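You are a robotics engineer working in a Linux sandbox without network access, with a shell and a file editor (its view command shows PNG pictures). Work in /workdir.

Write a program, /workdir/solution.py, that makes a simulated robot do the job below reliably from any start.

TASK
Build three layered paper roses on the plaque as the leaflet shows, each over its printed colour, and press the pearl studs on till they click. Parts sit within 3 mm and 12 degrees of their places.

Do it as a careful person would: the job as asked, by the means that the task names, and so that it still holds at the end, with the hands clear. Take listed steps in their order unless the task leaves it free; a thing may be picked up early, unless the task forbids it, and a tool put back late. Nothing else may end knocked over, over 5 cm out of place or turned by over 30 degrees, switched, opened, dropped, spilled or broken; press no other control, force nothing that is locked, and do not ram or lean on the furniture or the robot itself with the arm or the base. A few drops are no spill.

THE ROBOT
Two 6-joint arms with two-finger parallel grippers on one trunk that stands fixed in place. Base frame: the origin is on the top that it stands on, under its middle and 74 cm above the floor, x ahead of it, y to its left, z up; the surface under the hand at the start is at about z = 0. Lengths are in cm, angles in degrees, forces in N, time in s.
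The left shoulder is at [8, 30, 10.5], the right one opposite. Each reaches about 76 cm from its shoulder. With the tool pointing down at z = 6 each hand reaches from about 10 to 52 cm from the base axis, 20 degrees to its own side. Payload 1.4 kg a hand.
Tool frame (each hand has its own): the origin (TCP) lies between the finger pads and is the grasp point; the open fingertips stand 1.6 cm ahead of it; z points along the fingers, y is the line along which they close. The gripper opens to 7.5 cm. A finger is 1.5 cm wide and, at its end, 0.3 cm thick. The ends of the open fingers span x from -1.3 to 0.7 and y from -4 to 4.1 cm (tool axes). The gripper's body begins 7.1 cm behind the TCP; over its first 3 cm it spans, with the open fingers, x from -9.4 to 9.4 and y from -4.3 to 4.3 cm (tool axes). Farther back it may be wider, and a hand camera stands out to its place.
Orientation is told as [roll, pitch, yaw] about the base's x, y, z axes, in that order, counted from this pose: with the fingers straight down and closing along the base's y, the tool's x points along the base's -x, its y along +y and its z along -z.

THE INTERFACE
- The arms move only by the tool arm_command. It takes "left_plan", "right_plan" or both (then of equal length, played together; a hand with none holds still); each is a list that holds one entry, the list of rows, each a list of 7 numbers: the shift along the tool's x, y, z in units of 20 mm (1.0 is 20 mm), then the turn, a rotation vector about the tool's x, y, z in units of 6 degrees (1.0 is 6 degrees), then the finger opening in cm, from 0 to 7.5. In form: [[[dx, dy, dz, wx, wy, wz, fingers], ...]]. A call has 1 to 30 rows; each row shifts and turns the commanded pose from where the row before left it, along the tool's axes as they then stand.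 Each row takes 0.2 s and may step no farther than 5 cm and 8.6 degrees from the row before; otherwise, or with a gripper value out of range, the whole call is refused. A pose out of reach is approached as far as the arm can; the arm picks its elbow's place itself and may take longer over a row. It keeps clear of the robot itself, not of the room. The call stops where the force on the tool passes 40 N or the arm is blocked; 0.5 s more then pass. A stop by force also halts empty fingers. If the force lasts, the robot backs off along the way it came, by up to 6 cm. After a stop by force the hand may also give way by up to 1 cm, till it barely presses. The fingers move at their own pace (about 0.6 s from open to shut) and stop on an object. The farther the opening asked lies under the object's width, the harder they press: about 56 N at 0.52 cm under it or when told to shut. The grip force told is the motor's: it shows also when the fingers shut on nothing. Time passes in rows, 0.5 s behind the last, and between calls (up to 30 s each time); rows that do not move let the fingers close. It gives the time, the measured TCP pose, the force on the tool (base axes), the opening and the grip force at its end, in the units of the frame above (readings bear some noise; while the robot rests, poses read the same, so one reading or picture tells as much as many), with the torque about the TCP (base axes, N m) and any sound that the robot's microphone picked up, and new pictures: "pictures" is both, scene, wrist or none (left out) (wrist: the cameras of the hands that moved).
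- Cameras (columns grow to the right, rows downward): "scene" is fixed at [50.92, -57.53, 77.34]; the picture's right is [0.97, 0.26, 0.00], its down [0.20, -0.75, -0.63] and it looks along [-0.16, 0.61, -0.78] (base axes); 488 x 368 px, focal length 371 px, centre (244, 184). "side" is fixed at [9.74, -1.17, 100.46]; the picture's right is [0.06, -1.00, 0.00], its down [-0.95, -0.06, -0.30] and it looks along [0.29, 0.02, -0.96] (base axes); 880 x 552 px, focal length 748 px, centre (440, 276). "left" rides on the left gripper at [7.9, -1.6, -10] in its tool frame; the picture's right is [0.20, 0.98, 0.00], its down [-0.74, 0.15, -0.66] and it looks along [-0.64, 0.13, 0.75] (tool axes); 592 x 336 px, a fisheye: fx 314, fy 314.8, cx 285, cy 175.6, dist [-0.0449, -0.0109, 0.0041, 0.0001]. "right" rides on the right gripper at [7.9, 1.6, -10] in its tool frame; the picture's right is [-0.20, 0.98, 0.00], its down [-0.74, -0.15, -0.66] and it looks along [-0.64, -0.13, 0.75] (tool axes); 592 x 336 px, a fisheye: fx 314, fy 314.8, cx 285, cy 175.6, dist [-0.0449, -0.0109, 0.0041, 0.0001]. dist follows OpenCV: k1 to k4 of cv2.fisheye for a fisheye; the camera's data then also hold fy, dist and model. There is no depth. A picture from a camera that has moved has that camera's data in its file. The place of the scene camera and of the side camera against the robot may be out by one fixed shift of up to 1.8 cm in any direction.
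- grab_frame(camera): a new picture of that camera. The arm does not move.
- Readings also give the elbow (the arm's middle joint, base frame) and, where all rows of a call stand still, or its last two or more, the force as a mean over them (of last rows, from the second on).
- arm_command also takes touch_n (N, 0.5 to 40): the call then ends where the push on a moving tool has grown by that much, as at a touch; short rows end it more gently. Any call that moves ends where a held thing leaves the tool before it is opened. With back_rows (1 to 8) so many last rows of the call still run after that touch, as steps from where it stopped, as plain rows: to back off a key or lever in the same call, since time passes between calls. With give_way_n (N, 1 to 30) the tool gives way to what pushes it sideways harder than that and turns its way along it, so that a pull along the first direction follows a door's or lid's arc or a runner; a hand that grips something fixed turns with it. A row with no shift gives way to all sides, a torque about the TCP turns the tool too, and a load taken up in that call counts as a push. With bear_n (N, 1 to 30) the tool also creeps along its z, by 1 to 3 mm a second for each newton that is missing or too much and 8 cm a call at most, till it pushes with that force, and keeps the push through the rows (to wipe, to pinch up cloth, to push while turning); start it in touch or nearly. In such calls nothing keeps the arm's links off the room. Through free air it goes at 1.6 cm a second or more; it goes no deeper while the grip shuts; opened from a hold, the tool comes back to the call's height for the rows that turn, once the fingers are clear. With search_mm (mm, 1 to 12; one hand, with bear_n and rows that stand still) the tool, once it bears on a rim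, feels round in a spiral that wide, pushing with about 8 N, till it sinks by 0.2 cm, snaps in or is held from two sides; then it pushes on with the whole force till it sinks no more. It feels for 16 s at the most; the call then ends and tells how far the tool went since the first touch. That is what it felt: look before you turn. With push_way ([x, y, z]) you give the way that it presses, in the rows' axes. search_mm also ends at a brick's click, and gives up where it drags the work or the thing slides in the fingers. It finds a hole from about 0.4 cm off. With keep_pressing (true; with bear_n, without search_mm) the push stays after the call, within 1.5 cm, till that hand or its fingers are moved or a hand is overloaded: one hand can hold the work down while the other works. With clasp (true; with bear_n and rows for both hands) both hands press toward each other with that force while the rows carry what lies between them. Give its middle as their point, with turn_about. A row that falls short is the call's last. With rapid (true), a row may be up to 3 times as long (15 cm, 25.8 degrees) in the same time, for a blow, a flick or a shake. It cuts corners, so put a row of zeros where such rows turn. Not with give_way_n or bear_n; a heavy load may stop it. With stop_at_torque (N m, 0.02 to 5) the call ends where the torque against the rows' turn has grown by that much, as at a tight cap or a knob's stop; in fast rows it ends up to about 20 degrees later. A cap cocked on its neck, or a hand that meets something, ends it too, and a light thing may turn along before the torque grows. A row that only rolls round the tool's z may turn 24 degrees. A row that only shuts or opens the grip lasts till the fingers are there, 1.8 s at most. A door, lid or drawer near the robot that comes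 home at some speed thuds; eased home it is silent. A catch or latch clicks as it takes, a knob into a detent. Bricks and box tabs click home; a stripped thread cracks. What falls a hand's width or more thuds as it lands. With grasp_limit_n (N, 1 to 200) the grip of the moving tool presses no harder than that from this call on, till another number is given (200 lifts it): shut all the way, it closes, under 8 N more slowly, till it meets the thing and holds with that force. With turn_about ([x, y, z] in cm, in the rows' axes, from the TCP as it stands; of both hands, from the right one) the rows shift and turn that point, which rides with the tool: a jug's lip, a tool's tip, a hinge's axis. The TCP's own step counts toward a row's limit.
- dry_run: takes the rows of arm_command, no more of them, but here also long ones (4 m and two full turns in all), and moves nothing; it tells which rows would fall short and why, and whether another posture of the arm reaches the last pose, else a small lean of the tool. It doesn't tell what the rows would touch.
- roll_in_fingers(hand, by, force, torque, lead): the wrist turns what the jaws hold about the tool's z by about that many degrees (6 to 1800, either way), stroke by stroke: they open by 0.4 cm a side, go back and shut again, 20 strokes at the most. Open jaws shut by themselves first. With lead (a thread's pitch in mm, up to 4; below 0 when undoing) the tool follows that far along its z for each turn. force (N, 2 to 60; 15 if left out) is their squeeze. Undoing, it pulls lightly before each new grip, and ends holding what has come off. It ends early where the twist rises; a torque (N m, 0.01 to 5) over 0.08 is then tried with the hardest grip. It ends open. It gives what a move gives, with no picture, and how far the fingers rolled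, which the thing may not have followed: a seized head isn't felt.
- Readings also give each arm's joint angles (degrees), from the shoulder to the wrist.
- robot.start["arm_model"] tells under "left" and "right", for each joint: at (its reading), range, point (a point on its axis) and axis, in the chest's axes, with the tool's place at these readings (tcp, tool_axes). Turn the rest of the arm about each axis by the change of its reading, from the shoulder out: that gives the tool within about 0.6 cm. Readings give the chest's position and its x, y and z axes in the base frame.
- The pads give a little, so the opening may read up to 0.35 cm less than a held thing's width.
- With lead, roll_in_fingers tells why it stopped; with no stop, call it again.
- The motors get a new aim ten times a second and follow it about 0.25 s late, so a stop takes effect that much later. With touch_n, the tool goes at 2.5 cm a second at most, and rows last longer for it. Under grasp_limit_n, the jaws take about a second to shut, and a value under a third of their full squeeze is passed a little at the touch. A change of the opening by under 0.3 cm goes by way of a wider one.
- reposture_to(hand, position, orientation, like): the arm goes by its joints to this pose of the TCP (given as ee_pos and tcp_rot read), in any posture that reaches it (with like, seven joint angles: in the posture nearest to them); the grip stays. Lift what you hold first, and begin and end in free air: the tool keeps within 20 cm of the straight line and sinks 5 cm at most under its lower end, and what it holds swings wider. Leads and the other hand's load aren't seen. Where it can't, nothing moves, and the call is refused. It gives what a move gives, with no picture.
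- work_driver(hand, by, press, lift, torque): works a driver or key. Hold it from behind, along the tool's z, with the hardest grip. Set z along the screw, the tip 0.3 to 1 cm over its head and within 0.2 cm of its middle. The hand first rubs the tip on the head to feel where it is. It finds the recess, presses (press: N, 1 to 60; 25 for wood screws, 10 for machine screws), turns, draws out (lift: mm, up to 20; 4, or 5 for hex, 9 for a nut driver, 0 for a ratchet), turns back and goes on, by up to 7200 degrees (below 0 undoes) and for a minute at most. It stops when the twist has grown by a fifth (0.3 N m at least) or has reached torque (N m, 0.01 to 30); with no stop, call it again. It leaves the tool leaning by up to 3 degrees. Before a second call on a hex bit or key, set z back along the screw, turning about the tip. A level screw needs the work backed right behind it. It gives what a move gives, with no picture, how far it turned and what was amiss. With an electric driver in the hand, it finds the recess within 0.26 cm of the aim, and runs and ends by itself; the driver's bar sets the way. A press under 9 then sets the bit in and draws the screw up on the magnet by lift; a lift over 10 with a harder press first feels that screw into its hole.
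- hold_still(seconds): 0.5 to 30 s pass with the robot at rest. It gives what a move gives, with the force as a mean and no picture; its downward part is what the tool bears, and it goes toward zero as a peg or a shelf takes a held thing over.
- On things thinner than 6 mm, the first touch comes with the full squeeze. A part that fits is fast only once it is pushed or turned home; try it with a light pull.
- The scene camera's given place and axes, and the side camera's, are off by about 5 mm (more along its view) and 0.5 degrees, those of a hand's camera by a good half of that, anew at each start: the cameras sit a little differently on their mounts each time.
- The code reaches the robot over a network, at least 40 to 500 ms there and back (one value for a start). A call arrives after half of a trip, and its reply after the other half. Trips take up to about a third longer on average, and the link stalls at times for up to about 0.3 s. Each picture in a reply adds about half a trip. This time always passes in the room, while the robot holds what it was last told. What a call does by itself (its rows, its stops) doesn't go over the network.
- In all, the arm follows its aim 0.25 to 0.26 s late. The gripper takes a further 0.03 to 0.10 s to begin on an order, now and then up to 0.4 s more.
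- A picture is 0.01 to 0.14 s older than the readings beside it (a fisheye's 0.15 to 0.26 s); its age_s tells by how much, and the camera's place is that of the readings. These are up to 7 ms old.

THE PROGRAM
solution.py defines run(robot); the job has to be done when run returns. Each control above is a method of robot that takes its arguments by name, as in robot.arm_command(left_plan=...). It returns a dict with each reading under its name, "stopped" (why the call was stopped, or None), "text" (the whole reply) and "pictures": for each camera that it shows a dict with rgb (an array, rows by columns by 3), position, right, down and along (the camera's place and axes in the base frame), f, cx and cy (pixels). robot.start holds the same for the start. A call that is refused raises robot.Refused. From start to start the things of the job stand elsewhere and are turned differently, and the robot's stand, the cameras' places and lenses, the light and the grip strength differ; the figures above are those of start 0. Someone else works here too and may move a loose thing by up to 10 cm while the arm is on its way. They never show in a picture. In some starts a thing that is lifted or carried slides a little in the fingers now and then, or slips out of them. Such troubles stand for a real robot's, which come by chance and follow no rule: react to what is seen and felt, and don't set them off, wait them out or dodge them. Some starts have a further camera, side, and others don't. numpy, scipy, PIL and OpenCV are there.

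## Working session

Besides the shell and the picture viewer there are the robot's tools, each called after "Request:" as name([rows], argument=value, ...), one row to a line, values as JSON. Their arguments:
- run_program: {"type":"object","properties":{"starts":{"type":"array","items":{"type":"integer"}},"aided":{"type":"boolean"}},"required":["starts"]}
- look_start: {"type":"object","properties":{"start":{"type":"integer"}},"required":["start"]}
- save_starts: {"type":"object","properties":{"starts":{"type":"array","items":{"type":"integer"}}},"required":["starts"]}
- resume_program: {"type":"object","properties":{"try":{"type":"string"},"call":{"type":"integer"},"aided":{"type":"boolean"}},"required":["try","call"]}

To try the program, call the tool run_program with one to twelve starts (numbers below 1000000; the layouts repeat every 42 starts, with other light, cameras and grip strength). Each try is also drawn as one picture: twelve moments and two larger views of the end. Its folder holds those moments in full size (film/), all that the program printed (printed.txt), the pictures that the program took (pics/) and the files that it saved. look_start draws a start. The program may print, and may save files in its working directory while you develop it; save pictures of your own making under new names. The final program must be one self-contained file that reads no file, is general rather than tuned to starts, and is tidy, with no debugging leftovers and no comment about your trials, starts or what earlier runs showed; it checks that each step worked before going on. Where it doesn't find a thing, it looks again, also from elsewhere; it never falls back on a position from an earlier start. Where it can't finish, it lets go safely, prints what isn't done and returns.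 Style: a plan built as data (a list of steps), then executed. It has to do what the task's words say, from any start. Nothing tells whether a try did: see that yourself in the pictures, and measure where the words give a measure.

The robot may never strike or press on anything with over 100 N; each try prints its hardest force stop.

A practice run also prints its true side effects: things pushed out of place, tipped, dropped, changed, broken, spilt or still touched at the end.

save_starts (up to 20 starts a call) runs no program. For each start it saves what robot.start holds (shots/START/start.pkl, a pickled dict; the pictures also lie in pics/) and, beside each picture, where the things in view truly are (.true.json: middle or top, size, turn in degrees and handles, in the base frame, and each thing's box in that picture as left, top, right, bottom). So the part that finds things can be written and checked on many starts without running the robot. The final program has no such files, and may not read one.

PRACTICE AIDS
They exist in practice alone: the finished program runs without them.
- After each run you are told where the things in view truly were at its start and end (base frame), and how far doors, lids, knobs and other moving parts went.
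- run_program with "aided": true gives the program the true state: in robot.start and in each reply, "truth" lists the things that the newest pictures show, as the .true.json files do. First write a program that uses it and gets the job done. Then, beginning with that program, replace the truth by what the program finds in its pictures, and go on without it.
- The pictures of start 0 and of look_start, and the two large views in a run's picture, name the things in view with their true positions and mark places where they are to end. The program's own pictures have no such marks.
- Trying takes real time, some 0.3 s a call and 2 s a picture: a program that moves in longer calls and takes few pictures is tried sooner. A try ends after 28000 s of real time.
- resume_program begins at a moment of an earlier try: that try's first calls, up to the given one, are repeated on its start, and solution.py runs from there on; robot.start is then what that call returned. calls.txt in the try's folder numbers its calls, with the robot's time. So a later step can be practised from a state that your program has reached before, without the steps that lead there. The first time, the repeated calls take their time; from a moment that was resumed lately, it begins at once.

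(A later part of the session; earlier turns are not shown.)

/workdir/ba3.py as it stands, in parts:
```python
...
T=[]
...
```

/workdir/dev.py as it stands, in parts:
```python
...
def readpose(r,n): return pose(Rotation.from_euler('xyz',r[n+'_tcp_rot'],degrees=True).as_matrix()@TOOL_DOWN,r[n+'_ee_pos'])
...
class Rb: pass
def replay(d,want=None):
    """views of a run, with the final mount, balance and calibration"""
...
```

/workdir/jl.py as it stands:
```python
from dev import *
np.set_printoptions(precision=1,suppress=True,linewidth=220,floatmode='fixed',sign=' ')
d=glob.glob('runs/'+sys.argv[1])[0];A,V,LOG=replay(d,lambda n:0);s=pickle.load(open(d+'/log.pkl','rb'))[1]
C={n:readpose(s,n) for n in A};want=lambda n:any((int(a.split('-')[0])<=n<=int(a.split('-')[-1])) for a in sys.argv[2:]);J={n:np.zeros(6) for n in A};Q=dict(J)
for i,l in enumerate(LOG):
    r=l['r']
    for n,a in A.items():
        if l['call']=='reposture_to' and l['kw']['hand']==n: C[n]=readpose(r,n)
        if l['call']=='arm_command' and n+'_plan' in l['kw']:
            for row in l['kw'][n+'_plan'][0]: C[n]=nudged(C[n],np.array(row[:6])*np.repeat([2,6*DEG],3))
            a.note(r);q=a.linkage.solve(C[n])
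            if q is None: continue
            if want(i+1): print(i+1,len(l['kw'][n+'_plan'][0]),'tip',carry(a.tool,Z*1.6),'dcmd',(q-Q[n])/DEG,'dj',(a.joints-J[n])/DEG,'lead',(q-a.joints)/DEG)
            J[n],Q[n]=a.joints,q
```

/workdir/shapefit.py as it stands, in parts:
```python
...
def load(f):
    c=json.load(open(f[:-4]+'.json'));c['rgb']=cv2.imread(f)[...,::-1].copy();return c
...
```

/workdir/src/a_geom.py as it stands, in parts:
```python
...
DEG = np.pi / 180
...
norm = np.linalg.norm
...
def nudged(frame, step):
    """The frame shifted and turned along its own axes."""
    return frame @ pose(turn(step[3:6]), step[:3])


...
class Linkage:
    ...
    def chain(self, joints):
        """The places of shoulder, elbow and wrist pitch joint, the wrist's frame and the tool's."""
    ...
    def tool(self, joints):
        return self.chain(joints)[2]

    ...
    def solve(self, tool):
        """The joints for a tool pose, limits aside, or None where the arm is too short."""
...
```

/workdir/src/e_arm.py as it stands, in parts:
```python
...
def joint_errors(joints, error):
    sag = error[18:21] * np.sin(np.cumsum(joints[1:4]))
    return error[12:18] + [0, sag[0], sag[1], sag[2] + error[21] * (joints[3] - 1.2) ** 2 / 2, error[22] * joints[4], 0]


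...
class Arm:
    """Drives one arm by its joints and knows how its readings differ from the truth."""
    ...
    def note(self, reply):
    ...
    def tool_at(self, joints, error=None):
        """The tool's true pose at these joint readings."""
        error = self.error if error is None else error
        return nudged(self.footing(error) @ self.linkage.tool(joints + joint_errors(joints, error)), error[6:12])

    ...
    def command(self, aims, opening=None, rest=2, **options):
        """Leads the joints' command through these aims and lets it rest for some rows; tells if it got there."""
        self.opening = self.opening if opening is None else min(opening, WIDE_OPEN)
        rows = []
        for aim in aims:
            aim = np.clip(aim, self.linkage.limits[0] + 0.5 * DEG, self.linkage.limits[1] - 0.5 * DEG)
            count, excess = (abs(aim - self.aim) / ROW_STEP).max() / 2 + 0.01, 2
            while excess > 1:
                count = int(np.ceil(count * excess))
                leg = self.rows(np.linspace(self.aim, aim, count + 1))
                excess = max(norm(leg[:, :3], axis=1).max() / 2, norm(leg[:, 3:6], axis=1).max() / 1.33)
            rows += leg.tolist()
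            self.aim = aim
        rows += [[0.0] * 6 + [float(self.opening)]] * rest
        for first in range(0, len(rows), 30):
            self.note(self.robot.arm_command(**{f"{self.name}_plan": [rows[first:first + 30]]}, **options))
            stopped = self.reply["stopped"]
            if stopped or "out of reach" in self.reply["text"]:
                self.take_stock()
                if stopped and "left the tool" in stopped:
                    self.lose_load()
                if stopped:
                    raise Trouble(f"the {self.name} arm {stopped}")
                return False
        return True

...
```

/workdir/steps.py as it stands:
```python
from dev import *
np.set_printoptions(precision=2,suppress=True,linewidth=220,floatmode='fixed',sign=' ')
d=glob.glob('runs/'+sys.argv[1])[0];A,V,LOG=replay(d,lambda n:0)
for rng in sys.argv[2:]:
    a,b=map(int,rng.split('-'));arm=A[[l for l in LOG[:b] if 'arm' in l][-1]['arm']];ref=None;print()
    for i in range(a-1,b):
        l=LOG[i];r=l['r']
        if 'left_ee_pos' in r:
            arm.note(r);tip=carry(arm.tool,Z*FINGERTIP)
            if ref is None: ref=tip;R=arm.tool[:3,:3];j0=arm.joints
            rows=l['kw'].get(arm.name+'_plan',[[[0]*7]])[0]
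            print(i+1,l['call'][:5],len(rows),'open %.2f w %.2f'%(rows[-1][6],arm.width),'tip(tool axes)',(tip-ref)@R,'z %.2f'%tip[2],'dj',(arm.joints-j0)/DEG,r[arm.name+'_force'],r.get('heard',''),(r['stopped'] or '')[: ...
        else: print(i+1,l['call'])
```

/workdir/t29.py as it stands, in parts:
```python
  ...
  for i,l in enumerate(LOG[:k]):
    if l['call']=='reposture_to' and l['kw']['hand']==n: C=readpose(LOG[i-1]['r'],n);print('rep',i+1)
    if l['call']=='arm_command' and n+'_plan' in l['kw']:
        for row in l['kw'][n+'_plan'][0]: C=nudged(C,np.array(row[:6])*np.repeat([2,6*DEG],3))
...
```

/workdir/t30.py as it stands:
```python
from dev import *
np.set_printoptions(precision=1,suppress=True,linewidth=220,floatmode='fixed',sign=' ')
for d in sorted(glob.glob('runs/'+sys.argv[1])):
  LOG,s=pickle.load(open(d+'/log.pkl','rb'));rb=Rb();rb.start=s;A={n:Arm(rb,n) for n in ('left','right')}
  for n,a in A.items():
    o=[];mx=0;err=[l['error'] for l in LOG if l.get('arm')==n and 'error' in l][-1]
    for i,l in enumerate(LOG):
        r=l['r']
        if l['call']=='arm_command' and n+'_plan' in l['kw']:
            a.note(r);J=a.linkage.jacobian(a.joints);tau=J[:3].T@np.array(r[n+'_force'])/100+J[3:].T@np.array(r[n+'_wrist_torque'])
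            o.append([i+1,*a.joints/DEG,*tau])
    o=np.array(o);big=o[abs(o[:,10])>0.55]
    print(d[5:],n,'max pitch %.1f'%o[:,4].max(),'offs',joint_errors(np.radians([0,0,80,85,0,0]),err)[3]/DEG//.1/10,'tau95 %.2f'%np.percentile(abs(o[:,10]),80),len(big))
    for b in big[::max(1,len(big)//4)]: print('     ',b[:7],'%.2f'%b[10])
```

```bash
cd /workdir && sed -i "s#for d in sorted(glob.glob('runs/'+sys.argv\[1\])):#for d in sorted(map(os.path.dirname,glob.glob('runs/'+sys.argv[1]+'/log.pkl'))):#; s/>0.55\]/>0.33]/" t30.py && python3 t30.py '02[03]*'; df -h /workdir | tail -1
```

```text
020_start1 left max pitch 85.8 offs 0.9 tau95 1.21 65
      [ 1.0 65.3 -0.3 79.9 85.8  1.0 -0.1] -1.51
      [71.0 17.1 28.4 96.7 64.6 -1.4 -8.5] 1.42
      [123.0 -59.7  17.3  97.2  60.9  -3.3  25.4] 0.66
      [182.0 -71.9   9.6 105.9  65.2  -3.3  12.2] -0.72
      [216.0 -62.0  12.4 101.0  56.5   0.3  20.1] -1.07
020_start1 right max pitch 85.6 offs -2.1 tau95 1.14 129
      [  2.0 -65.9   0.2  79.5  85.4  -0.8   0.6] -1.25
      [274.0  11.2  12.1 111.6  59.3   1.0 -11.1] 0.54
      [339.0  83.2  35.2  73.8  82.2  -4.9  32.3] 0.81
      [416.0  76.3  29.1  80.6  73.4   1.1  -1.8] 0.77
      [483.0 -65.4  -0.7  80.7  84.5  -0.1  -1.7] -0.88
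020_start15 left max pitch 86.6 offs -2.6 tau95 1.34 62
      [ 1.0 65.1 -0.5 80.3 85.4  1.2 -0.3] -1.19
      [ 81.0 -31.2  12.8 114.1  52.7  -9.1 -60.0] 0.67
      [108.0 -45.6  43.2  60.8  72.4   0.2   7.2] -1.05
      [206.0 -51.7  39.1  65.2  79.1   0.2 -90.0] 0.89
      [ 519.0   54.5   44.9   51.1   83.0    1.1   28.4] 2.18
020_start15 right max pitch 87.4 offs 2.5 tau95 1.45 172
      [  2.0 -64.9  -0.6  80.0  85.3  -0.8   1.3] -1.49
      [261.0  37.3  32.5  74.5  71.3  -3.3  12.8] -0.97
      [346.0  48.5  39.6  65.3  72.4  -2.1  19.0] 0.80
      [435.0  45.4  42.5  60.5  76.0  -2.9 -13.1] 0.83
020_start20 left max pitch 86.8 offs 3.7 tau95 1.96 211
      [ 1.0 65.3 -0.4 80.0 85.8  0.4 -1.6] -1.43
      [200.0 -57.1  47.7  44.6  84.0  -3.3 -21.2] 2.80
      [519.0  65.0  -0.2  80.3  84.8   0.3  -0.3] -1.65
      [678.0 -52.1  47.2  49.7  77.1  -3.9  81.5] -1.36
      [877.0  65.0   0.6  79.7  85.1   0.1  -0.1] 1.38
020_start20 right max pitch 86.2 offs -3.6 tau95 1.30 196
      [  2.0 -65.4  -0.5  79.7  85.5  -1.4   0.2] -1.44
      [369.0  48.9  40.0  65.5  81.0  -1.3   6.6] 0.46
      [505.0 -62.1  -8.3 112.2  82.5  36.3 -49.9] -0.66
      [856.0 -65.0   0.8  80.4  84.4   0.2   0.0] 1.26
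020_start3 left max pitch 85.5 offs 0.0 tau95 1.50 104
      [ 1.0 65.2 -0.1 80.0 85.1  0.8 -0.3] -1.45
      [ 95.0 -40.6  44.4  57.1  79.5  -1.6   5.4] -0.82
      [205.0  -0.3  59.6  39.2  67.0  13.2  45.8] 1.57
      [306.0 -40.7  45.0  57.4  79.6  -2.2   4.3] 0.37
020_start3 right max pitch 85.5 offs 1.5 tau95 1.34 163
      [  2.0 -65.3  -0.2  79.7  85.5  -0.8   0.8] -1.66
      [367.0  76.8  27.3  92.5  58.4  -1.7  10.4] 0.51
      [464.0  36.6  44.0  55.9  80.1  -1.1 -20.4] -0.37
      [551.0  55.0  40.7  61.7  74.7  -3.0  87.0] 0.83
      [642.0  37.1   2.6 109.2  65.5  -1.8   3.0] -1.20
020_start33 left max pitch 85.3 offs -0.6 tau95 1.30 14
      [ 1.0 65.3 -0.3 80.0 85.3  1.4 -0.3] -1.65
      [  9.0  33.5   5.2  69.6  85.3 -35.5  89.7] -0.96
      [ 15.0 -42.7   5.1  69.9  84.9 -34.8  90.3] -1.17
      [  41.0  -54.3  -26.4  130.0   51.0    0.1 -100.2] -0.76
      [ 61.0   5.1  -2.5 116.0  67.3   0.1 -31.3] -1.01
020_start33 right max pitch 85.5 offs 1.1 tau95 1.48 12
      [  2.0 -65.3  -0.0  79.7  85.2  -1.2   0.4] -1.58
      [ 26.0 -33.7   4.7  70.0  85.2  34.9 -90.2] 1.34
      [ 34.0  68.3   5.0  70.1  85.0  34.6 -89.9] 0.73
      [ 52.0  64.8  -5.6 117.1  41.6   0.3  96.7] -1.18
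020_start36 left max pitch 85.9 offs -3.2 tau95 1.36 124
      [ 1.0 65.3 -0.4 80.0 85.3  1.0 -0.3] -1.46
      [141.0 -40.6  26.2  89.0  68.4   3.1  23.8] 0.86
      [232.0   3.1  57.5  28.4  71.9  -0.3  -0.1] -2.39
      [406.0 -18.3  13.4  91.9  74.6 -38.2  65.1] 1.08
020_start36 right max pitch 86.0 offs -0.4 tau95 1.78 62
      [  2.0 -65.4  -0.5  79.9  85.7  -0.6   0.3] -1.60
      [349.0  18.3  30.9  87.0  52.2  -0.2   4.3] 0.49
      [374.0  56.9  41.1  60.3  68.0  -2.0  -7.9] -1.40
      [420.0 -65.1   0.0  80.3  84.7   0.1  -0.2] -1.76
      [509.0 -65.1   0.3  80.0  85.0   0.0   0.0] -1.34
020_start6 left max pitch 85.6 offs 0.3 tau95 1.44 176
      [ 1.0 65.5 -0.2 80.4 85.1  1.1 -0.5] -1.43
      [136.0 -40.7  29.0  81.8  62.6  -5.8 -35.3] -1.58
      [269.0 -44.4  47.8  49.0  83.2  -0.8  48.8] 2.59
      [487.0 -83.3  15.5  94.8  67.8  -0.6  19.9] -1.67
020_start6 right max pitch 85.8 offs 0.3 tau95 1.72 250
      [  2.0 -65.3  -0.4  80.1  85.4  -1.0   0.3] -1.35
      [430.0  42.9  40.5  62.9  78.0   1.1  -6.1] -0.41
      [722.0  64.7  50.4  47.9  76.0  -9.3 106.5] -0.93
      [824.0  43.4  38.8  64.5  76.4   0.9  -2.6] -0.84
      [936.0  42.9  39.6  57.2  83.8   0.8  -2.5] 2.25
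020_start9 left max pitch 85.6 offs -0.3 tau95 1.17 12
      [ 1.0 65.1 -0.4 80.1 85.6  1.1 -0.1] -1.10
      [ 11.0   7.9   5.2  69.9  85.0 -34.8  90.0] 1.25
      [ 19.0  65.1   0.2  79.7  85.0   0.1   0.1] -1.19
      [47.0 65.5 -0.0 79.8 84.9 -0.3  0.5] 0.34
020_start9 right max pitch 85.7 offs 0.9 tau95 1.55 14
      [  2.0 -65.3   0.1  79.1  85.7  -0.9   0.3] -1.44
      [ 24.0 -58.5   4.8  70.2  85.0  34.5 -90.1] 0.63
      [ 30.0  17.2   4.6  70.7  85.0  34.9 -89.7] -0.57
      [ 36.0 -65.2  -0.0  79.5  85.6  -0.0  -0.1] -1.59
      [55.0 61.8 25.9 77.5 50.7  0.6 -0.3] -2.06
023_start1 left max pitch 85.9 offs 0.8 tau95 1.21 85
      [ 1.0 65.4 -0.3 79.9 85.7  0.9 -0.3] -1.59
      [ 94.0 -81.1   2.0 115.3  64.4  -6.7 -91.1] -0.75
      [247.0  41.6   3.8 138.2  68.3 -13.4  19.1] 0.45
      [545.0 -72.5  11.3 105.6  65.1  -2.8  11.0] 0.34
      [597.0 -61.9  14.3  94.1  64.5   0.2  19.7] -0.41
023_start1 right max pitch 85.5 offs -2.2 tau95 1.23 213
      [  2.0 -66.0  -0.1  79.7  85.5  -0.7   0.6] -1.51
      [452.0  61.5  35.5  69.2  49.9  43.9 -81.9] -0.74
      [ 667.0   66.2   31.8   72.2   78.7    0.6   14.2] 2.09
      [ 793.0   35.4   53.7   49.9   79.5    2.3   40.3] 1.11
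      [890.0 -65.6  -0.5  80.5  84.9   0.2  -1.6] -1.34
023_start12 left max pitch 86.5 offs -3.7 tau95 0.92 260
      [ 1.0 65.9 -0.2 79.0 85.9  1.6 -0.7] -1.59
      [202.0 -39.9  13.6 104.3  67.9   0.1  70.6] 0.45
      [513.0 -16.2   1.0 114.2  70.0   1.2  11.7] -0.92
      [737.0 -22.7  59.1  41.6  82.2  -7.8 101.7] -0.74
023_start12 right max pitch 87.0 offs 3.1 tau95 1.89 110
      [  2.0 -65.2  -0.3  80.3  85.1  -0.7   1.3] -1.28
      [477.0   4.3  64.7  39.5  71.9  32.2 -91.5] 1.00
      [612.0  67.9  48.1  49.0  81.0  -2.3  19.9] -0.43
      [914.0  17.6  -7.3 135.4  49.9  -1.7  21.8] -0.84
      [957.0  65.4  44.8  48.1  83.0  -0.8   1.0] -2.02
023_start19 left max pitch 85.7 offs -1.5 tau95 1.15 161
      [ 1.0 65.5  0.8 78.5 85.7  1.2 -1.1] -1.67
      [132.0 -12.1  10.8 106.7  57.7  -8.9 -69.8] 0.50
      [250.0  42.8  15.5 109.2  46.6 -42.1 -77.2] -1.05
      [369.0 -50.9  35.6  66.2  79.4  -2.4  11.2] 2.25
      [450.0 -10.8  25.7  87.4  72.7  -0.4 -10.4] -0.75
023_start19 right max pitch 86.4 offs 4.5 tau95 2.00 35
      [  2.0 -65.2  -0.4  80.3  86.0  -0.8   1.6] -1.33
      [ 49.0  49.8  43.9  41.1  64.7   1.9 -89.5] -0.40
      [355.0  54.9  32.1  70.2  72.1  -0.9  -4.3] 1.85
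      [ 466.0   25.8   61.8   31.4   52.7    7.2   10.9] 2.28
      [486.0  40.5  35.4  56.3  76.4 -21.7  35.2] -2.54
023_start20 left max pitch 86.7 offs 3.6 tau95 1.93 140
      [ 1.0 65.1 -0.8 80.8 85.8  0.4 -1.7] -1.12
      [ 94.0 -52.1  36.9  71.1  66.6  -2.1  11.9] -2.07
      [148.0 -58.2  57.5  32.5  81.0  -5.9 -27.2] -2.10
      [319.0 -11.5  26.1  80.6  69.3  -1.0   3.9] 2.02
023_start20 right max pitch 86.1 offs -3.6 tau95 0.93 46
      [  2.0 -65.5  -0.1  79.8  85.4  -1.4   0.3] -1.33
      [173.0  70.7  11.6 113.2  58.0  -0.7  49.1] 0.39
      [203.0  42.8  27.7  87.6  72.9  -0.2  59.9] 0.42
      [237.0  28.2  15.4  98.7  70.5  -1.0   9.2] -1.49
      [258.0  28.3  19.7  99.3  69.2  -1.2   9.1] 0.50
023_start3 left max pitch 86.6 offs 0.1 tau95 1.68 227
      [ 1.0 65.5 -0.6 80.0 85.2  0.8 -0.3] -1.43
      [154.0  -0.7  70.9  16.4  82.1  15.3  56.5] 0.82
      [314.0 -37.9  48.8  50.1  80.9 -11.9  91.8] 1.31
      [1526.0   -8.3    4.9   97.9   52.8   -3.1 -102.4] 1.57
      [1870.0   64.6    4.6  110.9   23.2   -1.9 -101.1] -1.02
023_start3 right max pitch 86.0 offs 1.6 tau95 1.92 447
      [  2.0 -65.4  -0.3  80.0  85.5  -0.7   1.1] -1.71
      [497.0  33.8  28.0  82.1  70.3  -2.2  19.2] 0.89
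      [877.0   8.1  33.5  82.1  75.9  27.4 -64.5] 1.47
      [1265.0   -5.4    4.0   96.7   74.1   36.0  -62.3] -1.49
      [1852.0  -44.3   -9.8   99.9   60.8   10.9   65.6] -1.57
023_start36 left max pitch 86.7 offs -3.2 tau95 1.43 179
      [ 1.0 65.3 -0.3 79.9 85.1  1.1 -0.2] -1.80
      [209.0 -41.3  13.7 102.9  54.4   4.3  26.3] 0.77
      [322.0 -72.5  27.9  93.1  62.4  -0.6  -8.8] 1.15
      [432.0 -31.3  42.7  64.2  82.7 -10.8  80.7] 1.33
      [875.0 -53.2  50.8  33.1  76.3 -26.0 -40.0] 2.18
023_start36 right max pitch 85.6 offs -0.5 tau95 1.54 127
      [  2.0 -65.4  -0.5  80.1  85.5  -0.8   0.2] -1.56
      [136.0  65.8  29.0  81.2  57.1  -3.3 -31.8] 1.26
      [485.0  61.7  42.3  59.7  79.2   2.0 -50.0] 1.20
      [544.0  56.5  44.1  54.8  73.2  -1.4  -8.1] -2.15
      [678.0 -65.2   0.4  80.6  84.7   0.5   0.1] 1.55
/dev/vda        252G  5.1G   77G   7% /
```

```bash
cd /workdir && cat > t30.py <<'E'
from dev import *
np.set_printoptions(precision=1,suppress=True,linewidth=220,floatmode='fixed',sign=' ')
for d in sorted(map(os.path.dirname,glob.glob('runs/'+sys.argv[1]+'/log.pkl'))):
  LOG,s=pickle.load(open(d+'/log.pkl','rb'));rb=Rb();rb.start=s;A={n:Arm(rb,n) for n in ('left','right')}
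  for n,a in A.items():
    o=[];err=[l['error'] for l in LOG if l.get('arm')==n and 'error' in l][-1];C=readpose(s,n)
    for i,l in enumerate(LOG):
        r=l['r']
        if l['call']=='reposture_to' and l['kw']['hand']==n: C=readpose(LOG[i-1]['r'],n)
        if l['call']=='arm_command' and n+'_plan' in l['kw']:
            for row in l['kw'][n+'_plan'][0]: C=nudged(C,np.array(row[:6])*np.repeat([2,6*DEG],3))
            a.note(r);q=a.linkage.solve(C)
            if q is None or any(row[:6]) or r['stopped'] or 'out of reach' in r['text']: continue
            o.append([i+1,*a.joints/DEG,(q-a.joints)[3]/DEG,(a.joints+joint_errors(a.joints,err))[3]/DEG,norm(r[n+'_wrist_torque'])*10])
    o=np.array(o);big=o[o[:,7]>2.8]
    print(d[5:],n,'max true %.1f'%o[:,8].max(),len(big),*([big[0],big[len(big)//2],big[-1]] if len(big) else []))
E
python3 t30.py '02[03]*' | grep -v " 0$"
```

```text
020_start15 right max true 90.0 3 [128.0  31.8  57.7  27.3  78.9  -3.2 -12.2   4.7  81.5   3.3] [324.0 -18.9  54.8  32.2  82.1  -2.6  56.8   3.8  84.7   3.7] [513.0 -10.0  59.3  21.1  77.1  -0.8   5.2   5.9  79.7   5.2]
020_start20 left max true 90.5 7 [130.0 -58.0  54.9  29.2  81.6  -5.5 -25.3   3.0  85.3   3.5] [662.0 -41.5  53.9  36.0  81.2  -1.9 -58.2   3.9  84.8   2.2] [669.0 -52.2  50.6  47.3  79.9  -4.7  81.4   3.0  83.4   0.5]
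020_start36 left max true 82.8 1 [456.0 115.3  -8.0 110.5  79.0 -36.8  57.7   3.0  75.7   1.3] [456.0 115.3  -8.0 110.5  79.0 -36.8  57.7   3.0  75.7   1.3] [456.0 115.3  -8.0 110.5  79.0 -36.8  57.7   3.0  75.7   1.3]
020_start36 right max true 85.7 1 [356.0  56.8  52.5  36.0  82.2  -2.3  -7.1   3.4  81.9   1.2] [356.0  56.8  52.5  36.0  82.2  -2.3  -7.1   3.4  81.9   1.2] [356.0  56.8  52.5  36.0  82.2  -2.3  -7.1   3.4  81.9   1.2]
023_start1 right max true 83.3 1 [619.0  83.9  28.6  77.8  74.0  -1.6  32.3   2.8  71.7   1.6] [619.0  83.9  28.6  77.8  74.0  -1.6  32.3   2.8  71.7   1.6] [619.0  83.9  28.6  77.8  74.0  -1.6  32.3   2.8  71.7   1.6]
023_start12 right max true 90.0 3 [367.0   3.7  63.6  27.5  74.8  31.9 -91.8   8.7  78.0   5.8] [399.0  -4.0  45.8  36.0  81.8  34.3 -77.4   6.4  85.0   4.7] [481.0   3.4  60.6  28.9  75.9  32.2 -90.9  10.0  79.0   6.7]
023_start20 left max true 90.4 39 [117.0 -58.8  59.4  22.1  79.8  -5.7 -25.1   2.9  83.4   2.8] [362.0 -47.5  52.3  43.7  82.5 -14.5  79.7   5.4  86.0   4.6] [389.0 -47.1  50.7  41.3  82.3 -16.0  79.6   6.9  85.8   5.1]
023_start3 left max true 86.8 2 [1864.0   82.7  -34.0  123.2   63.5   -2.0 -103.4    3.1   63.6    1.8] [1873.0   85.8   -9.4  123.7   23.4   -2.0 -102.1    3.1   24.7    1.4] [1873.0   85.8   -9.4  123.7   23.4   -2.0 -102.1    3.1   24.7    1.4]
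023_start36 left max true 83.6 1 [76.0  3.8 55.1 34.7 69.8 -1.4  0.0  2.9 66.7  1.5] [76.0  3.8 55.1 34.7 69.8 -1.4  0.0  2.9 66.7  1.5] [76.0  3.8 55.1 34.7 69.8 -1.4  0.0  2.9 66.7  1.5]
023_start36 right max true 85.2 1 [517.0  56.7  53.5  32.4  85.0  -2.5  -7.7   2.8  84.5   1.4] [517.0  56.7  53.5  32.4  85.0  -2.5  -7.7   2.8  84.5   1.4] [517.0  56.7  53.5  32.4  85.0  -2.5  -7.7   2.8  84.5   1.4]
```

```bash
cd /workdir && python3 jl.py 023_start12 356-372 397-401 476-484 | cut -c1-200; python3 jl.py 023_start20 112-125 | cut -c1-200;  python3 steps.py 023_start12 364-369 479-483 | cut -c1-220
```

```text
357 24 tip [ 58.3 -14.5   6.9] dcmd [ 84.0  60.2 -54.3 -14.9 -10.4 -19.8] dj [ 84.1  58.4 -52.8 -16.1  -8.7 -20.1] lead [-0.1  1.4 -1.6  1.4 -0.8 -0.5]
360 6 tip [ 58.0 -14.3   2.1] dcmd [ -0.0  -3.2  13.1 -10.9   3.8   4.4] dj [ 0.0 -0.9 12.5 -9.2  1.8  3.1] lead [-0.1 -1.0 -0.9 -0.3  1.2  0.8]
362 4 tip [ 57.1 -14.5   1.6] dcmd [ 0.0 -0.9 -0.2  3.2 -0.0 -0.0] dj [-0.0 -0.4  1.6  0.7  0.3  0.1] lead [-0.1 -1.4 -2.7  2.2  0.9  0.7]
363 4 tip [ 57.9 -14.4   2.9] dcmd [ 0.0 -1.2 -0.2 -3.2 -2.0  0.0] dj [-0.0 -0.5 -1.8 -0.1 -0.3  0.0] lead [-0.0 -2.1 -1.1 -0.9 -0.8  0.7]
364 6 tip [ 57.5 -14.6   7.5] dcmd [  0.0   5.8 -15.0  13.5  -0.5   0.0] dj [  0.1   0.7 -11.8  10.0  -0.7   0.0] lead [-0.1  3.0 -4.3  2.6 -0.6  0.7]
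367 26 tip [ 60.4 -13.9   7.5] dcmd [-15.6   8.4  -3.0   9.3  41.2 -77.8] dj [-15.3   6.8   0.1   3.2  39.8 -76.5] lead [-0.5  4.6 -7.4  8.7  0.8 -0.6]
399 10 tip [ 55.9 -20.2  18.5] dcmd [ -7.3 -22.7  15.0   4.7   2.4  15.5] dj [ -7.7 -17.8   8.6   7.0   2.4  14.4] lead [-0.1 -0.3 -0.9  6.4  0.8  0.5]
476 3 tip [ 57.1 -13.3   0.8] dcmd [ 0.1 -2.3 -1.7 -0.8  0.0  0.1] dj [ 0.1 -0.5  0.2 -0.2 -0.0  0.0] lead [ 0.6 -0.0 -2.8  1.1 -0.2  0.7]
477 3 tip [ 57.4 -13.5   1.0] dcmd [ 0.0 -0.2 -0.1 -0.9 -1.6 -0.1] dj [ 0.0 -0.1 -0.6 -0.3 -0.8  0.2] lead [ 0.6 -0.1 -2.3  0.5 -1.0  0.4]
478 3 tip [ 57.5 -13.8   1.0] dcmd [-1.0  0.4  1.0  0.5 -0.0  0.2] dj [-0.3  0.0  0.0 -0.1 -0.0 -0.1] lead [-0.1  0.2 -1.4  1.1 -1.0  0.7]
479 8 tip [ 57.5 -13.8   1.1] dcmd [ 0.0  0.0  0.0  0.0  0.0  0.0] dj [-0.0  0.1 -0.4  0.4 -0.1  0.2] lead [-0.1  0.2 -0.9  0.8 -0.9  0.5]
481 7 tip [ 59.8 -14.1   9.4] dcmd [ -0.7  -0.9 -15.4  12.9   2.1   0.6] dj [ -0.5  -4.1 -10.3   3.6   0.1   0.5] lead [-0.3  3.4 -6.1 10.0  1.0  0.6]
484 30 tip [20.8 -0.5  7.7] dcmd [ 70.3 -29.1  45.3  -0.3 -46.4 108.2] dj [ 70.2 -23.9  38.9  10.8 -43.8 106.8] lead [-0.1 -1.8  0.3 -1.1 -1.6  2.0]
112 8 tip [ 52.1  25.3   0.1] dcmd [ 0.0  0.0  0.0  0.0  0.0  0.0] dj [-0.0 -0.0  0.0 -0.0  0.0  0.0] lead [-0.0  0.2  0.0  0.1 -0.4 -0.2]
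114 9 tip [ 52.1  25.2   7.1] dcmd [ -0.0   1.7 -17.8  17.1  -0.0   0.0] dj [  0.0   0.5 -16.9  16.1  -0.0  -0.0] lead [-0.0  1.4 -1.0  1.1 -0.4 -0.2]
117 24 tip [ 33.8 -12.6   6.9] dcmd [-52.3  13.1 -25.4   7.9  -3.7 -21.5] dj [-52.3  13.3 -25.0   6.1  -3.1 -21.0] lead [-0.0  1.2 -1.3  2.9 -1.0 -0.7]
119 7 tip [32.0 -8.5  5.9] dcmd [ 1.3 -6.8 11.4  1.7 -0.8 -1.8] dj [ 0.8 -4.6 11.3  2.7 -0.8 -1.7] lead [ 0.4 -0.9 -1.2  1.9 -1.0 -0.8]
120 4 tip [32.0 -9.0  5.9] dcmd [-0.7  2.9 -0.7 -3.0 -0.1 -0.2] dj [-0.3  0.0 -0.1 -0.8 -0.0 -0.2] lead [-0.0  1.9 -1.8 -0.3 -1.0 -0.9]
121 4 tip [32.4 -9.2  5.7] dcmd [ 0.6  0.6 -0.2 -1.2  0.0 -0.1] dj [ 0.3  0.3 -0.0 -0.9  0.0 -0.1] lead [ 0.3  2.2 -2.0 -0.7 -1.0 -0.9]
122 3 tip [32.6 -9.9  5.5] dcmd [-0.6  0.3 -0.1 -0.7 -0.1 -0.0] dj [-0.2  0.8 -1.3 -0.8 -0.1 -0.3] lead [-0.1  1.6 -0.7 -0.6 -1.0 -0.7]
123 3 tip [32.6 -9.7  5.6] dcmd [ 0.2 -1.8  0.3  2.5  0.9  0.5] dj [ 0.1 -0.2  0.2  0.3  0.0  0.0] lead [-0.0  0.1 -0.7  1.6 -0.1 -0.2]
125 3 tip [32.4 -9.1  5.5] dcmd [ 0.0 -0.0  0.0  1.9  1.7  0.0] dj [-0.1  0.4 -0.4  1.6  0.7  0.0] lead [ 0.1 -0.3 -0.2  1.9  0.9 -0.3]

364 arm_c 6 open 5.90 w 5.87 tip(tool axes) [ 0.00  0.00  0.00] z 7.48 dj [ 0.00  0.00  0.00  0.00  0.00  0.00] [-10.0, -3.8, -2.4]  
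365 dry_run
366 dry_run
367 arm_c 26 open 5.90 w 5.87 tip(tool axes) [-2.69  0.51  1.06] z 7.46 dj [-15.25   6.77   0.10   3.21  39.78 -76.50] [-14.3, 0.5, -2.3]  
368 grab_frame
369 dry_run

479 arm_c 8 open 0.00 w 4.26 tip(tool axes) [ 0.00  0.00  0.00] z 1.06 dj [ 0.00  0.00  0.00  0.00  0.00  0.00] [0.7, 0.5, -1.5]  
480 grab_frame
481 arm_c 7 open 0.00 w 4.26 tip(tool axes) [ 4.21  2.26 -7.24] z 9.43 dj [ -0.53  -4.13 -10.26   3.65   0.14   0.49] [-11.8, 2.1, -4.4]  
482 grab_frame
483 dry_run
```

```bash
cd /workdir && cat > t31.py <<'E'
from dev import *
np.set_printoptions(precision=1,suppress=True,linewidth=220,floatmode='fixed',sign=' ')
for d,n,ks in (('023_start20','left',(117,340,348,389)),('023_start12','right',(364,367,399,481)),('020_start15','right',(128,324,513))):
    A,V,LOG=replay('runs/'+d,lambda n:0);a=A[n]
    for k in ks:
        r=LOG[k-1]['r'];a.note(r);q=a.linkage.solve(a.tool)
        print(d,k,a.joints/DEG,None if q is None else q/DEG,r[n+'_force'],r[n+'_wrist_torque'],r[n+'_mean force'],a.tool[:3,3],a.linkage.chain(a.joints)[0][2])
E
python3 t31.py; cat show.py | head -30
```

```text
023_start20 117 [-58.8  59.4  22.1  79.8  -5.7 -25.1] None [-4.6, 7.4, -3.5] [-0.18, -0.19, 0.11] [-5.15, 7.9, -3.29] [ 33.7 -12.2   8.5] [ 30.9 -11.1  33.5]
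023_start20 340 [-48.1  51.9  43.6  82.8 -14.2  79.6] [-46.7  53.2  42.5  87.1 -11.5  84.0] [-0.6, 1.4, -0.2] [-0.33, -0.13, -0.07] [0.32, 0.33, 0.54] [32.4 -9.1  7.1] [37.9 -5.5 30.4]
023_start20 348 [-47.6  51.4  43.9  83.1 -14.3  79.6] [-46.3  52.7  42.8  87.3 -11.6  84.0] [6.8, -8.3, 1.0] [-0.24, -0.29, 0.04] [6.79, -7.96, 0.49] [32.5 -8.8  7.4] [38.1 -5.2 30.7]
023_start20 389 [-47.1  50.7  41.3  82.3 -16.0  79.6] [-45.8  52.1  40.0  86.7 -13.4  84.0] [-1.7, 0.0, -4.7] [-0.29, -0.4, 0.11] [-1.87, 0.42, -4.31] [33.4 -9.8  9.3] [38.1 -4.5 32.4]
023_start12 364 [ 18.9  56.8  27.4  71.6  -7.9 -15.3] None [-10.0, -3.8, -2.4] [0.15, -0.1, -0.01] [-10.67, -3.58, -3.29] [ 56.9 -14.6   9.0] [ 51.3 -14.5  33.4]
023_start12 367 [  3.7  63.6  27.5  74.8  31.9 -91.8] None [-14.3, 0.5, -2.3] [-0.05, -0.58, 0.04] [-12.74, 0.77, -3.05] [ 60.2 -14.8   8.8] [ 56.1 -26.8  27.8]
023_start12 399 [ -4.0  45.8  36.0  81.8  34.3 -77.4] [ -5.1  54.0  21.4  92.0  35.7 -76.0] [8.3, 1.1, 2.4] [-0.08, -0.46, -0.07] [8.74, 0.58, 1.6] [ 55.5 -21.2  19.8] [ 50.2 -33.1  38.4]
023_start12 481 [  3.4  60.6  28.9  75.9  32.2 -90.9] None [-11.8, 2.1, -4.4] [-0.01, -0.67, -0.07] [-10.48, 1.65, -4.31] [ 59.5 -15.0  10.7] [ 55.4 -27.1  29.7]
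020_start15 128 [ 31.8  57.7  27.3  78.9  -3.2 -12.2] None [-8.2, -4.0, -3.4] [0.15, -0.29, 0.01] [-9.73, -5.22, -3.44] [49.1 -4.1  8.0] [46.9 -4.6 32.8]
020_start15 324 [-18.9  54.8  32.2  82.1  -2.6  56.8] None [2.7, -1.7, -2.4] [-0.08, -0.35, 0.09] [-1.41, -0.57, -4.17] [ 51.9 -50.0   8.6] [ 51.1 -45.5  33.0]
020_start15 513 [-10.0  59.3  21.1  77.1  -0.8   5.2] None [-9.3, 1.0, -3.6] [-0.15, -0.5, 0.02] [-9.54, 1.31, -3.73] [ 57.8 -39.7   9.5] [ 53.1 -38.3  34.0]
from dev import *
d=glob.glob('runs/'+sys.argv[1]+'*')[0];A,V,LOG=replay(d);mode=sys.argv[2];T=[]
want=lambda n:any((int(a.split('-')[0])<=n<=int(a.split('-')[-1])) for a in sys.argv[3:])
for v in V:
    if not want(v.n): continue
    pts=[]
    for k,t,G in v.log.get('fits',[]):
        px=v.lens.pixels(carry(G,SHAPES[k].corners));pts.append(((SHAPES[k].outline(px)[0]@px)[::2],(255,0,0)))
    if 'plaque' in v.log:
        pts.append((v.lens.pixels(carry(v.log['plaque'],np.r_[border_points()[0][::2],[[*p,PIN_HEIGHT] for p in PINS.values()]])),(0,0,255)))
    x,y=np.round(v.lens.pixels(carry(inverse(v.arm.mount),Z*1.8))).astype(int);rgb=v.rgb.clip(0,255)
    im=crop(rgb,0,0,592,336,1,.8,0,pts) if mode=='f' else crop(rgb,x-49,y-49,x+49,y+49,3,.7,0,pts) if mode=='z' else crop(rgb,x-98,max(0,y-98),x+98,y+98,1.5,.7,0,pts)
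    cv2.putText(im,str(v.n),(3,14),0,.5,(0,0,255));T.append(im)
mont(T,3 if mode=='f' else 6,'tmp/m.png')
```

View /workdir/runs/023_start20/film.png

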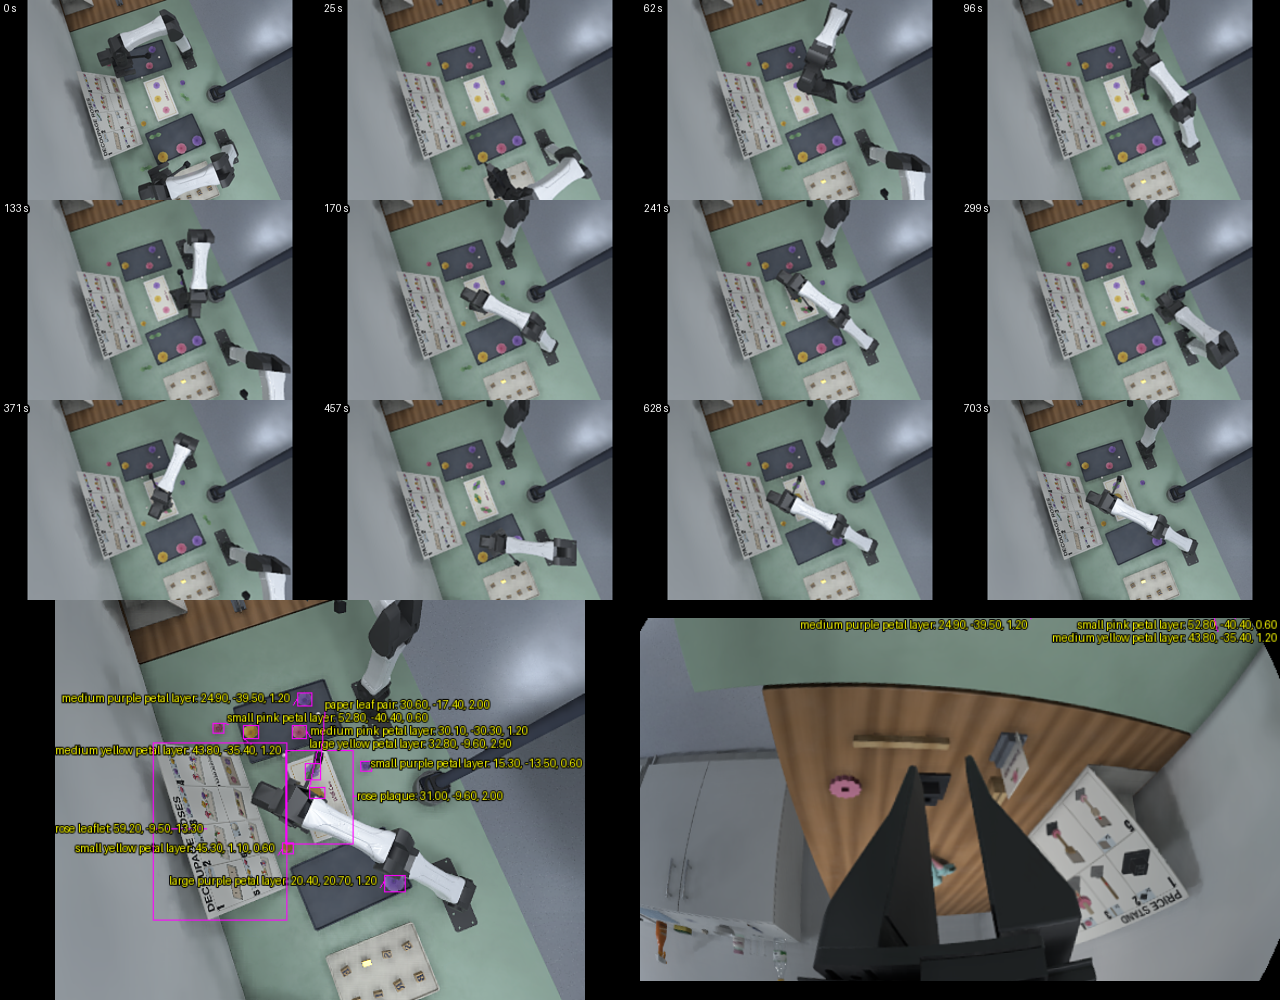

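```bash
cd /workdir && cat ba3.py | head -60; cat > t32.py <<'E'
from dev import *
np.set_printoptions(precision=1,suppress=True,linewidth=220,floatmode='fixed',sign=' ')
for d in sorted(map(os.path.dirname,glob.glob('runs/023*/log.pkl'))):
    A,V,LOG=replay(d,lambda n:0)
    room=[l['room'] for l in LOG if 'room' in l][0];T=[x for l in LOG[:60] for x in l['r'].get('truth',[]) if 'plaque' in x['name']][0]
    g=np.r_[T['centre'][:2]-room['plaque'][:2,3],0]
    for n,a in A.items():
        e=a.error;print(d[5:],n[0],'gauge',g[:2],'base',e[:3]+g,e[3:6]/DEG,'offs',e[12:18]/DEG,*[a.tool_at(q)[:3,3]+g-a.linkage.tool(q)[:3,3] for q in np.radians([(0,25,76,79,0,0),(-60*a.linkage.side,25,76,79,0,0),(0,0,125,55,0,0)])])
E
python3 t32.py
```

```text
from dev import *
import dev
M=[]
for d in sorted(glob.glob('runs/013*')):
    A,V,LOG=replay(d)
    for a in A.values(): M.append(a.mount[:3,3]-a.given_mount[:3,3])
print('mount',np.mean(M,0),np.std(M,0))
W=[]
for d in sorted(glob.glob('runs/009*')):
    L,s=looks(d);rb=Rb();rb.start=s
    for n in ('left','right'):
        a=Arm(rb,n);LL=[l for l in L if l['arm']==n];vs=[View(l['pic']) for l in LL];a.mount=find_mount(a.given_mount,[(v,l['w']) for v,l in zip(vs,LL)][:5])
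        for v,l in zip(vs,LL): v.hide_fingers(a.mount,l['w']);v.frame=a.tool_at(l['q'])@a.mount
        b=white_balance(vs[:5])
        for v,l in zip(vs,LL):
            if l['tag']!='plaque': continue
            v.rgb*=b;f=find_plaque(v,spot_plaque(v),PINS,loose(2,.07,.1),(24,12,8,4,2))
            if f: W.append((v,f[0]))
for d in sorted(glob.glob('runs/013*'))[:4]:
    A,V,LOG=replay(d)
    for v in V:
        if 'survey' in v.log: continue
        f=find_plaque(v,spot_plaque(v),PINS,loose(2,.03,.1),(24,12,8,4,2))
        if f: W.append((v,f[0]))
print(len(W))
def pinline(c):
    g=ndimage.gaussian_filter1d(c[...,2],1.5/STEP,axis=1);l,r=beside(c,-6),beside(c,6)
    return (255-g)/50*(tinted(l,'pearl')&tinted(r,'pearl')&(saturation(c)>.4))
OB=[]
for v,F in W:
    st,I,m,_=fit_plaque(v,F,loose(1,.03,.1),PINS,(3,2));F=nudged(F,st);pm=[]
    for k,c in enumerate(PINS):
        P=np.c_[np.tile(PINS[c],(12,1)),np.linspace(.8,2.2,12)];px,nn=edge_normals(v.lens,carry(F,P),np.tile(F[:3,2],(12,1)))
        w=.13*314/norm(carry(F,P[0]))
        E=[v.search(px+sg*w*nn,sg*nn,3,lambda c:slope(c[...,2])/5*(tinted(beside(c,2.5),'pearl')&(saturation(beside(c,-1.5))>.35))) for sg in (1,-1)]
        ok=E[0][1]&E[1][1]
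        pm+=[(k,*r) for r in np.c_[P,px+nn*((E[0][0]-E[1][0])/2)[:,None],nn,(2*w+E[0][0]+E[1][0])/w*.13][ok]]
    OB.append((v,F,m,np.reshape(pm,(-1,9))))
print('pin dia',np.median(np.concatenate([o[3][:,8] for o in OB if norm(o[1][:3,3])<22])))
def model(m,s):
    P=m[:,:3].copy();bx=abs(P[:,0])==BORDER_HALF[0];by=abs(P[:,1])==BORDER_HALF[1];P[by,1]+=np.sign(P[by,1])*s[0]
    r=~(bx|by);k=np.round(P[r,0]/7.8).astype(int)+1;c=np.array(list(PINS.values()))[k];d=P[r,:2]-c;j=np.round(np.arctan2(d[:,1],d[:,0])/DEG/10).astype(int)%36
    P[r,:2]+=s[7:13].reshape(3,2)[k]+unit(d)*s[13:][j,None];return P
def res(o,p,s):
    v,F,m,pm=o;G=nudged(F,p);Q=pm[:,1:4].copy();Q[:,:2]+=s[1:7].reshape(3,2)[pm[:,0].astype(int)]
    return np.r_[((v.lens.pixels(carry(G,model(m,s)))-m[:,3:5])*m[:,5:]).sum(1),((v.lens.pixels(carry(G,Q))-pm[:,4:6])*pm[:,6:8]).sum(1)]/.3
s=np.zeros(49);Pp=np.zeros((len(OB),6));sg=np.r_[[.1]*7,[.01]*6,[.1]*36]
for it in range(5):
    N=49+6*len(OB);H=np.eye(N)*1e-2;g=np.zeros(N);H[:49,:49]+=np.diag(1/sg**2);g[:49]=s/sg**2
    for i,o in enumerate(OB):
        z=np.r_[s,Pp[i]];f=lambda z:res(o,z[49:],z[:49]);r=f(z);J=np.array([(f(z+d)-r)/1e-5 for d in np.eye(55)*1e-5]).T;w=1/(1+r*r);ii=np.r_[:49,49+6*i:55+6*i]
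        H[np.ix_(ii,ii)]+=J.T@(J*w[:,None]);g[ii]+=J.T@(w*r)
    d=np.linalg.solve(H,-g);s+=d[:49];Pp+=d[49:].reshape(-1,6)
print(s[:13],np.sqrt(np.diag(np.linalg.inv(H)))[:7]);print([float('%.2f'%a) for a in PRINTED_ROSE+s[13:]])
T=[]
for (v,F,m,pm),p in zip(OB,Pp):
    for c in PINS:
        P=carry(nudged(F,p),[[*PINS[c],z] for z in (0,2.5)]);px=v.lens.pixels(P)
        if v.shows(px[None]).all() and px[1].min()>15 and px[1,1]<320 and px[1,0]<575:
            x,y=np.round(px[1]).astype(int);T.append((norm(px[0]-px[1]),crop(v.rgb.clip(0,255),x-15,y-15,x+15,y+15,6,pts=[(px,(255,0,0))])))
023_start1 l gauge [ 0.0 -0.1] base [ 0.5 -0.3 -0.1] [-0.1 -1.2 -0.0] offs [-0.2  0.9  0.2  0.7  2.7  0.7] [-0.2  0.2  0.1] [ 0.6  0.4 -0.2] [-0.2  0.3  0.1]
023_start1 r gauge [ 0.0 -0.1] base [-0.5  0.2  0.1] [ 0.1 -0.8  0.0] offs [ 0.5  0.5  0.2 -2.3 -1.1  3.4] [ 0.2  0.0  0.1] [-0.1  0.8 -0.1] [ 0.2 -0.1  0.1]
023_start12 l gauge [ 0.1  0.2] base [-1.1  0.6 -0.1] [ 0.1 -1.1 -0.0] offs [-0.1  0.4  0.0 -3.7 -1.4  2.0] [ 0.2 -0.1  0.1] [-1.1 -1.1 -0.3] [ 0.3 -0.1 -0.0]
023_start12 r gauge [ 0.1  0.2] base [ 1.3 -0.2 -0.1] [-0.0 -0.5 -0.0] offs [-0.5  0.6  0.3  3.0  1.4  1.0] [-0.3 -0.2  0.1] [ 0.4 -1.5 -0.1] [-0.4 -0.0  0.2]
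023_start19 l gauge [ 0.9  0.1] base [-0.1  0.4 -0.0] [-0.1 -1.1 -0.0] offs [-0.5  0.5  0.4 -1.6  0.4  1.9] [ 0.2  0.1 -0.0] [-0.4 -0.2 -0.3] [ 0.1  0.2 -0.1]
023_start19 r gauge [ 0.9  0.1] base [ 1.9 -0.1 -0.4] [ 0.0 -1.1 -0.0] offs [-0.0  1.0 -0.0  4.5 -0.1  1.1] [-0.3 -0.2  0.1] [ 0.8 -1.9 -0.2] [-0.3 -0.2  0.2]
023_start20 l gauge [ 0.2 -0.3] base [ 1.4 -0.0 -0.2] [-0.2 -1.1  0.0] offs [ 0.5  0.7  0.6  3.4  1.8  5.0] [-0.6  0.5  0.0] [ 0.7  1.8 -0.2] [-0.7  0.4  0.0]
023_start20 r gauge [ 0.2 -0.3] base [-0.9 -0.5  0.1] [ 0.0 -1.0  0.0] offs [ 0.2  0.7  0.1 -3.6  0.9 -0.8] [ 0.3 -0.0 -0.0] [-0.8  1.0 -0.3] [ 0.3 -0.1 -0.0]
023_start3 l gauge [ 0.6 -0.4] base [ 0.1 -0.4 -0.2] [-0.1 -0.8  0.0] offs [ 0.2  0.2  0.4 -0.1  1.3 -1.2] [-0.3  0.3 -0.1] [ 0.4  0.1 -0.3] [-0.3  0.2 -0.1]
023_start3 r gauge [ 0.6 -0.4] base [ 1.1 -0.4 -0.1] [-0.0 -0.9 -0.0] offs [-0.4  1.0  0.1  1.4  2.5  0.3] [ 0.2  0.0 -0.1] [ 0.2 -0.8 -0.4] [ 0.2  0.1 -0.0]
023_start36 l gauge [-0.5 -0.1] base [-1.2  0.0  0.1] [-0.0 -0.8 -0.0] offs [-0.1  0.6 -0.1 -3.3  0.3 -1.1] [-0.1  0.1  0.0] [-0.7 -1.1 -0.2] [-0.0  0.1  0.0]
023_start36 r gauge [-0.5 -0.1] base [ 0.2 -0.3  0.1] [ 0.1 -1.0 -0.0] offs [-0.3  0.9  0.1 -0.5  1.2 -2.0] [ 0.1  0.1  0.1] [-0.3 -0.1 -0.2] [ 0.0  0.1  0.2]
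```

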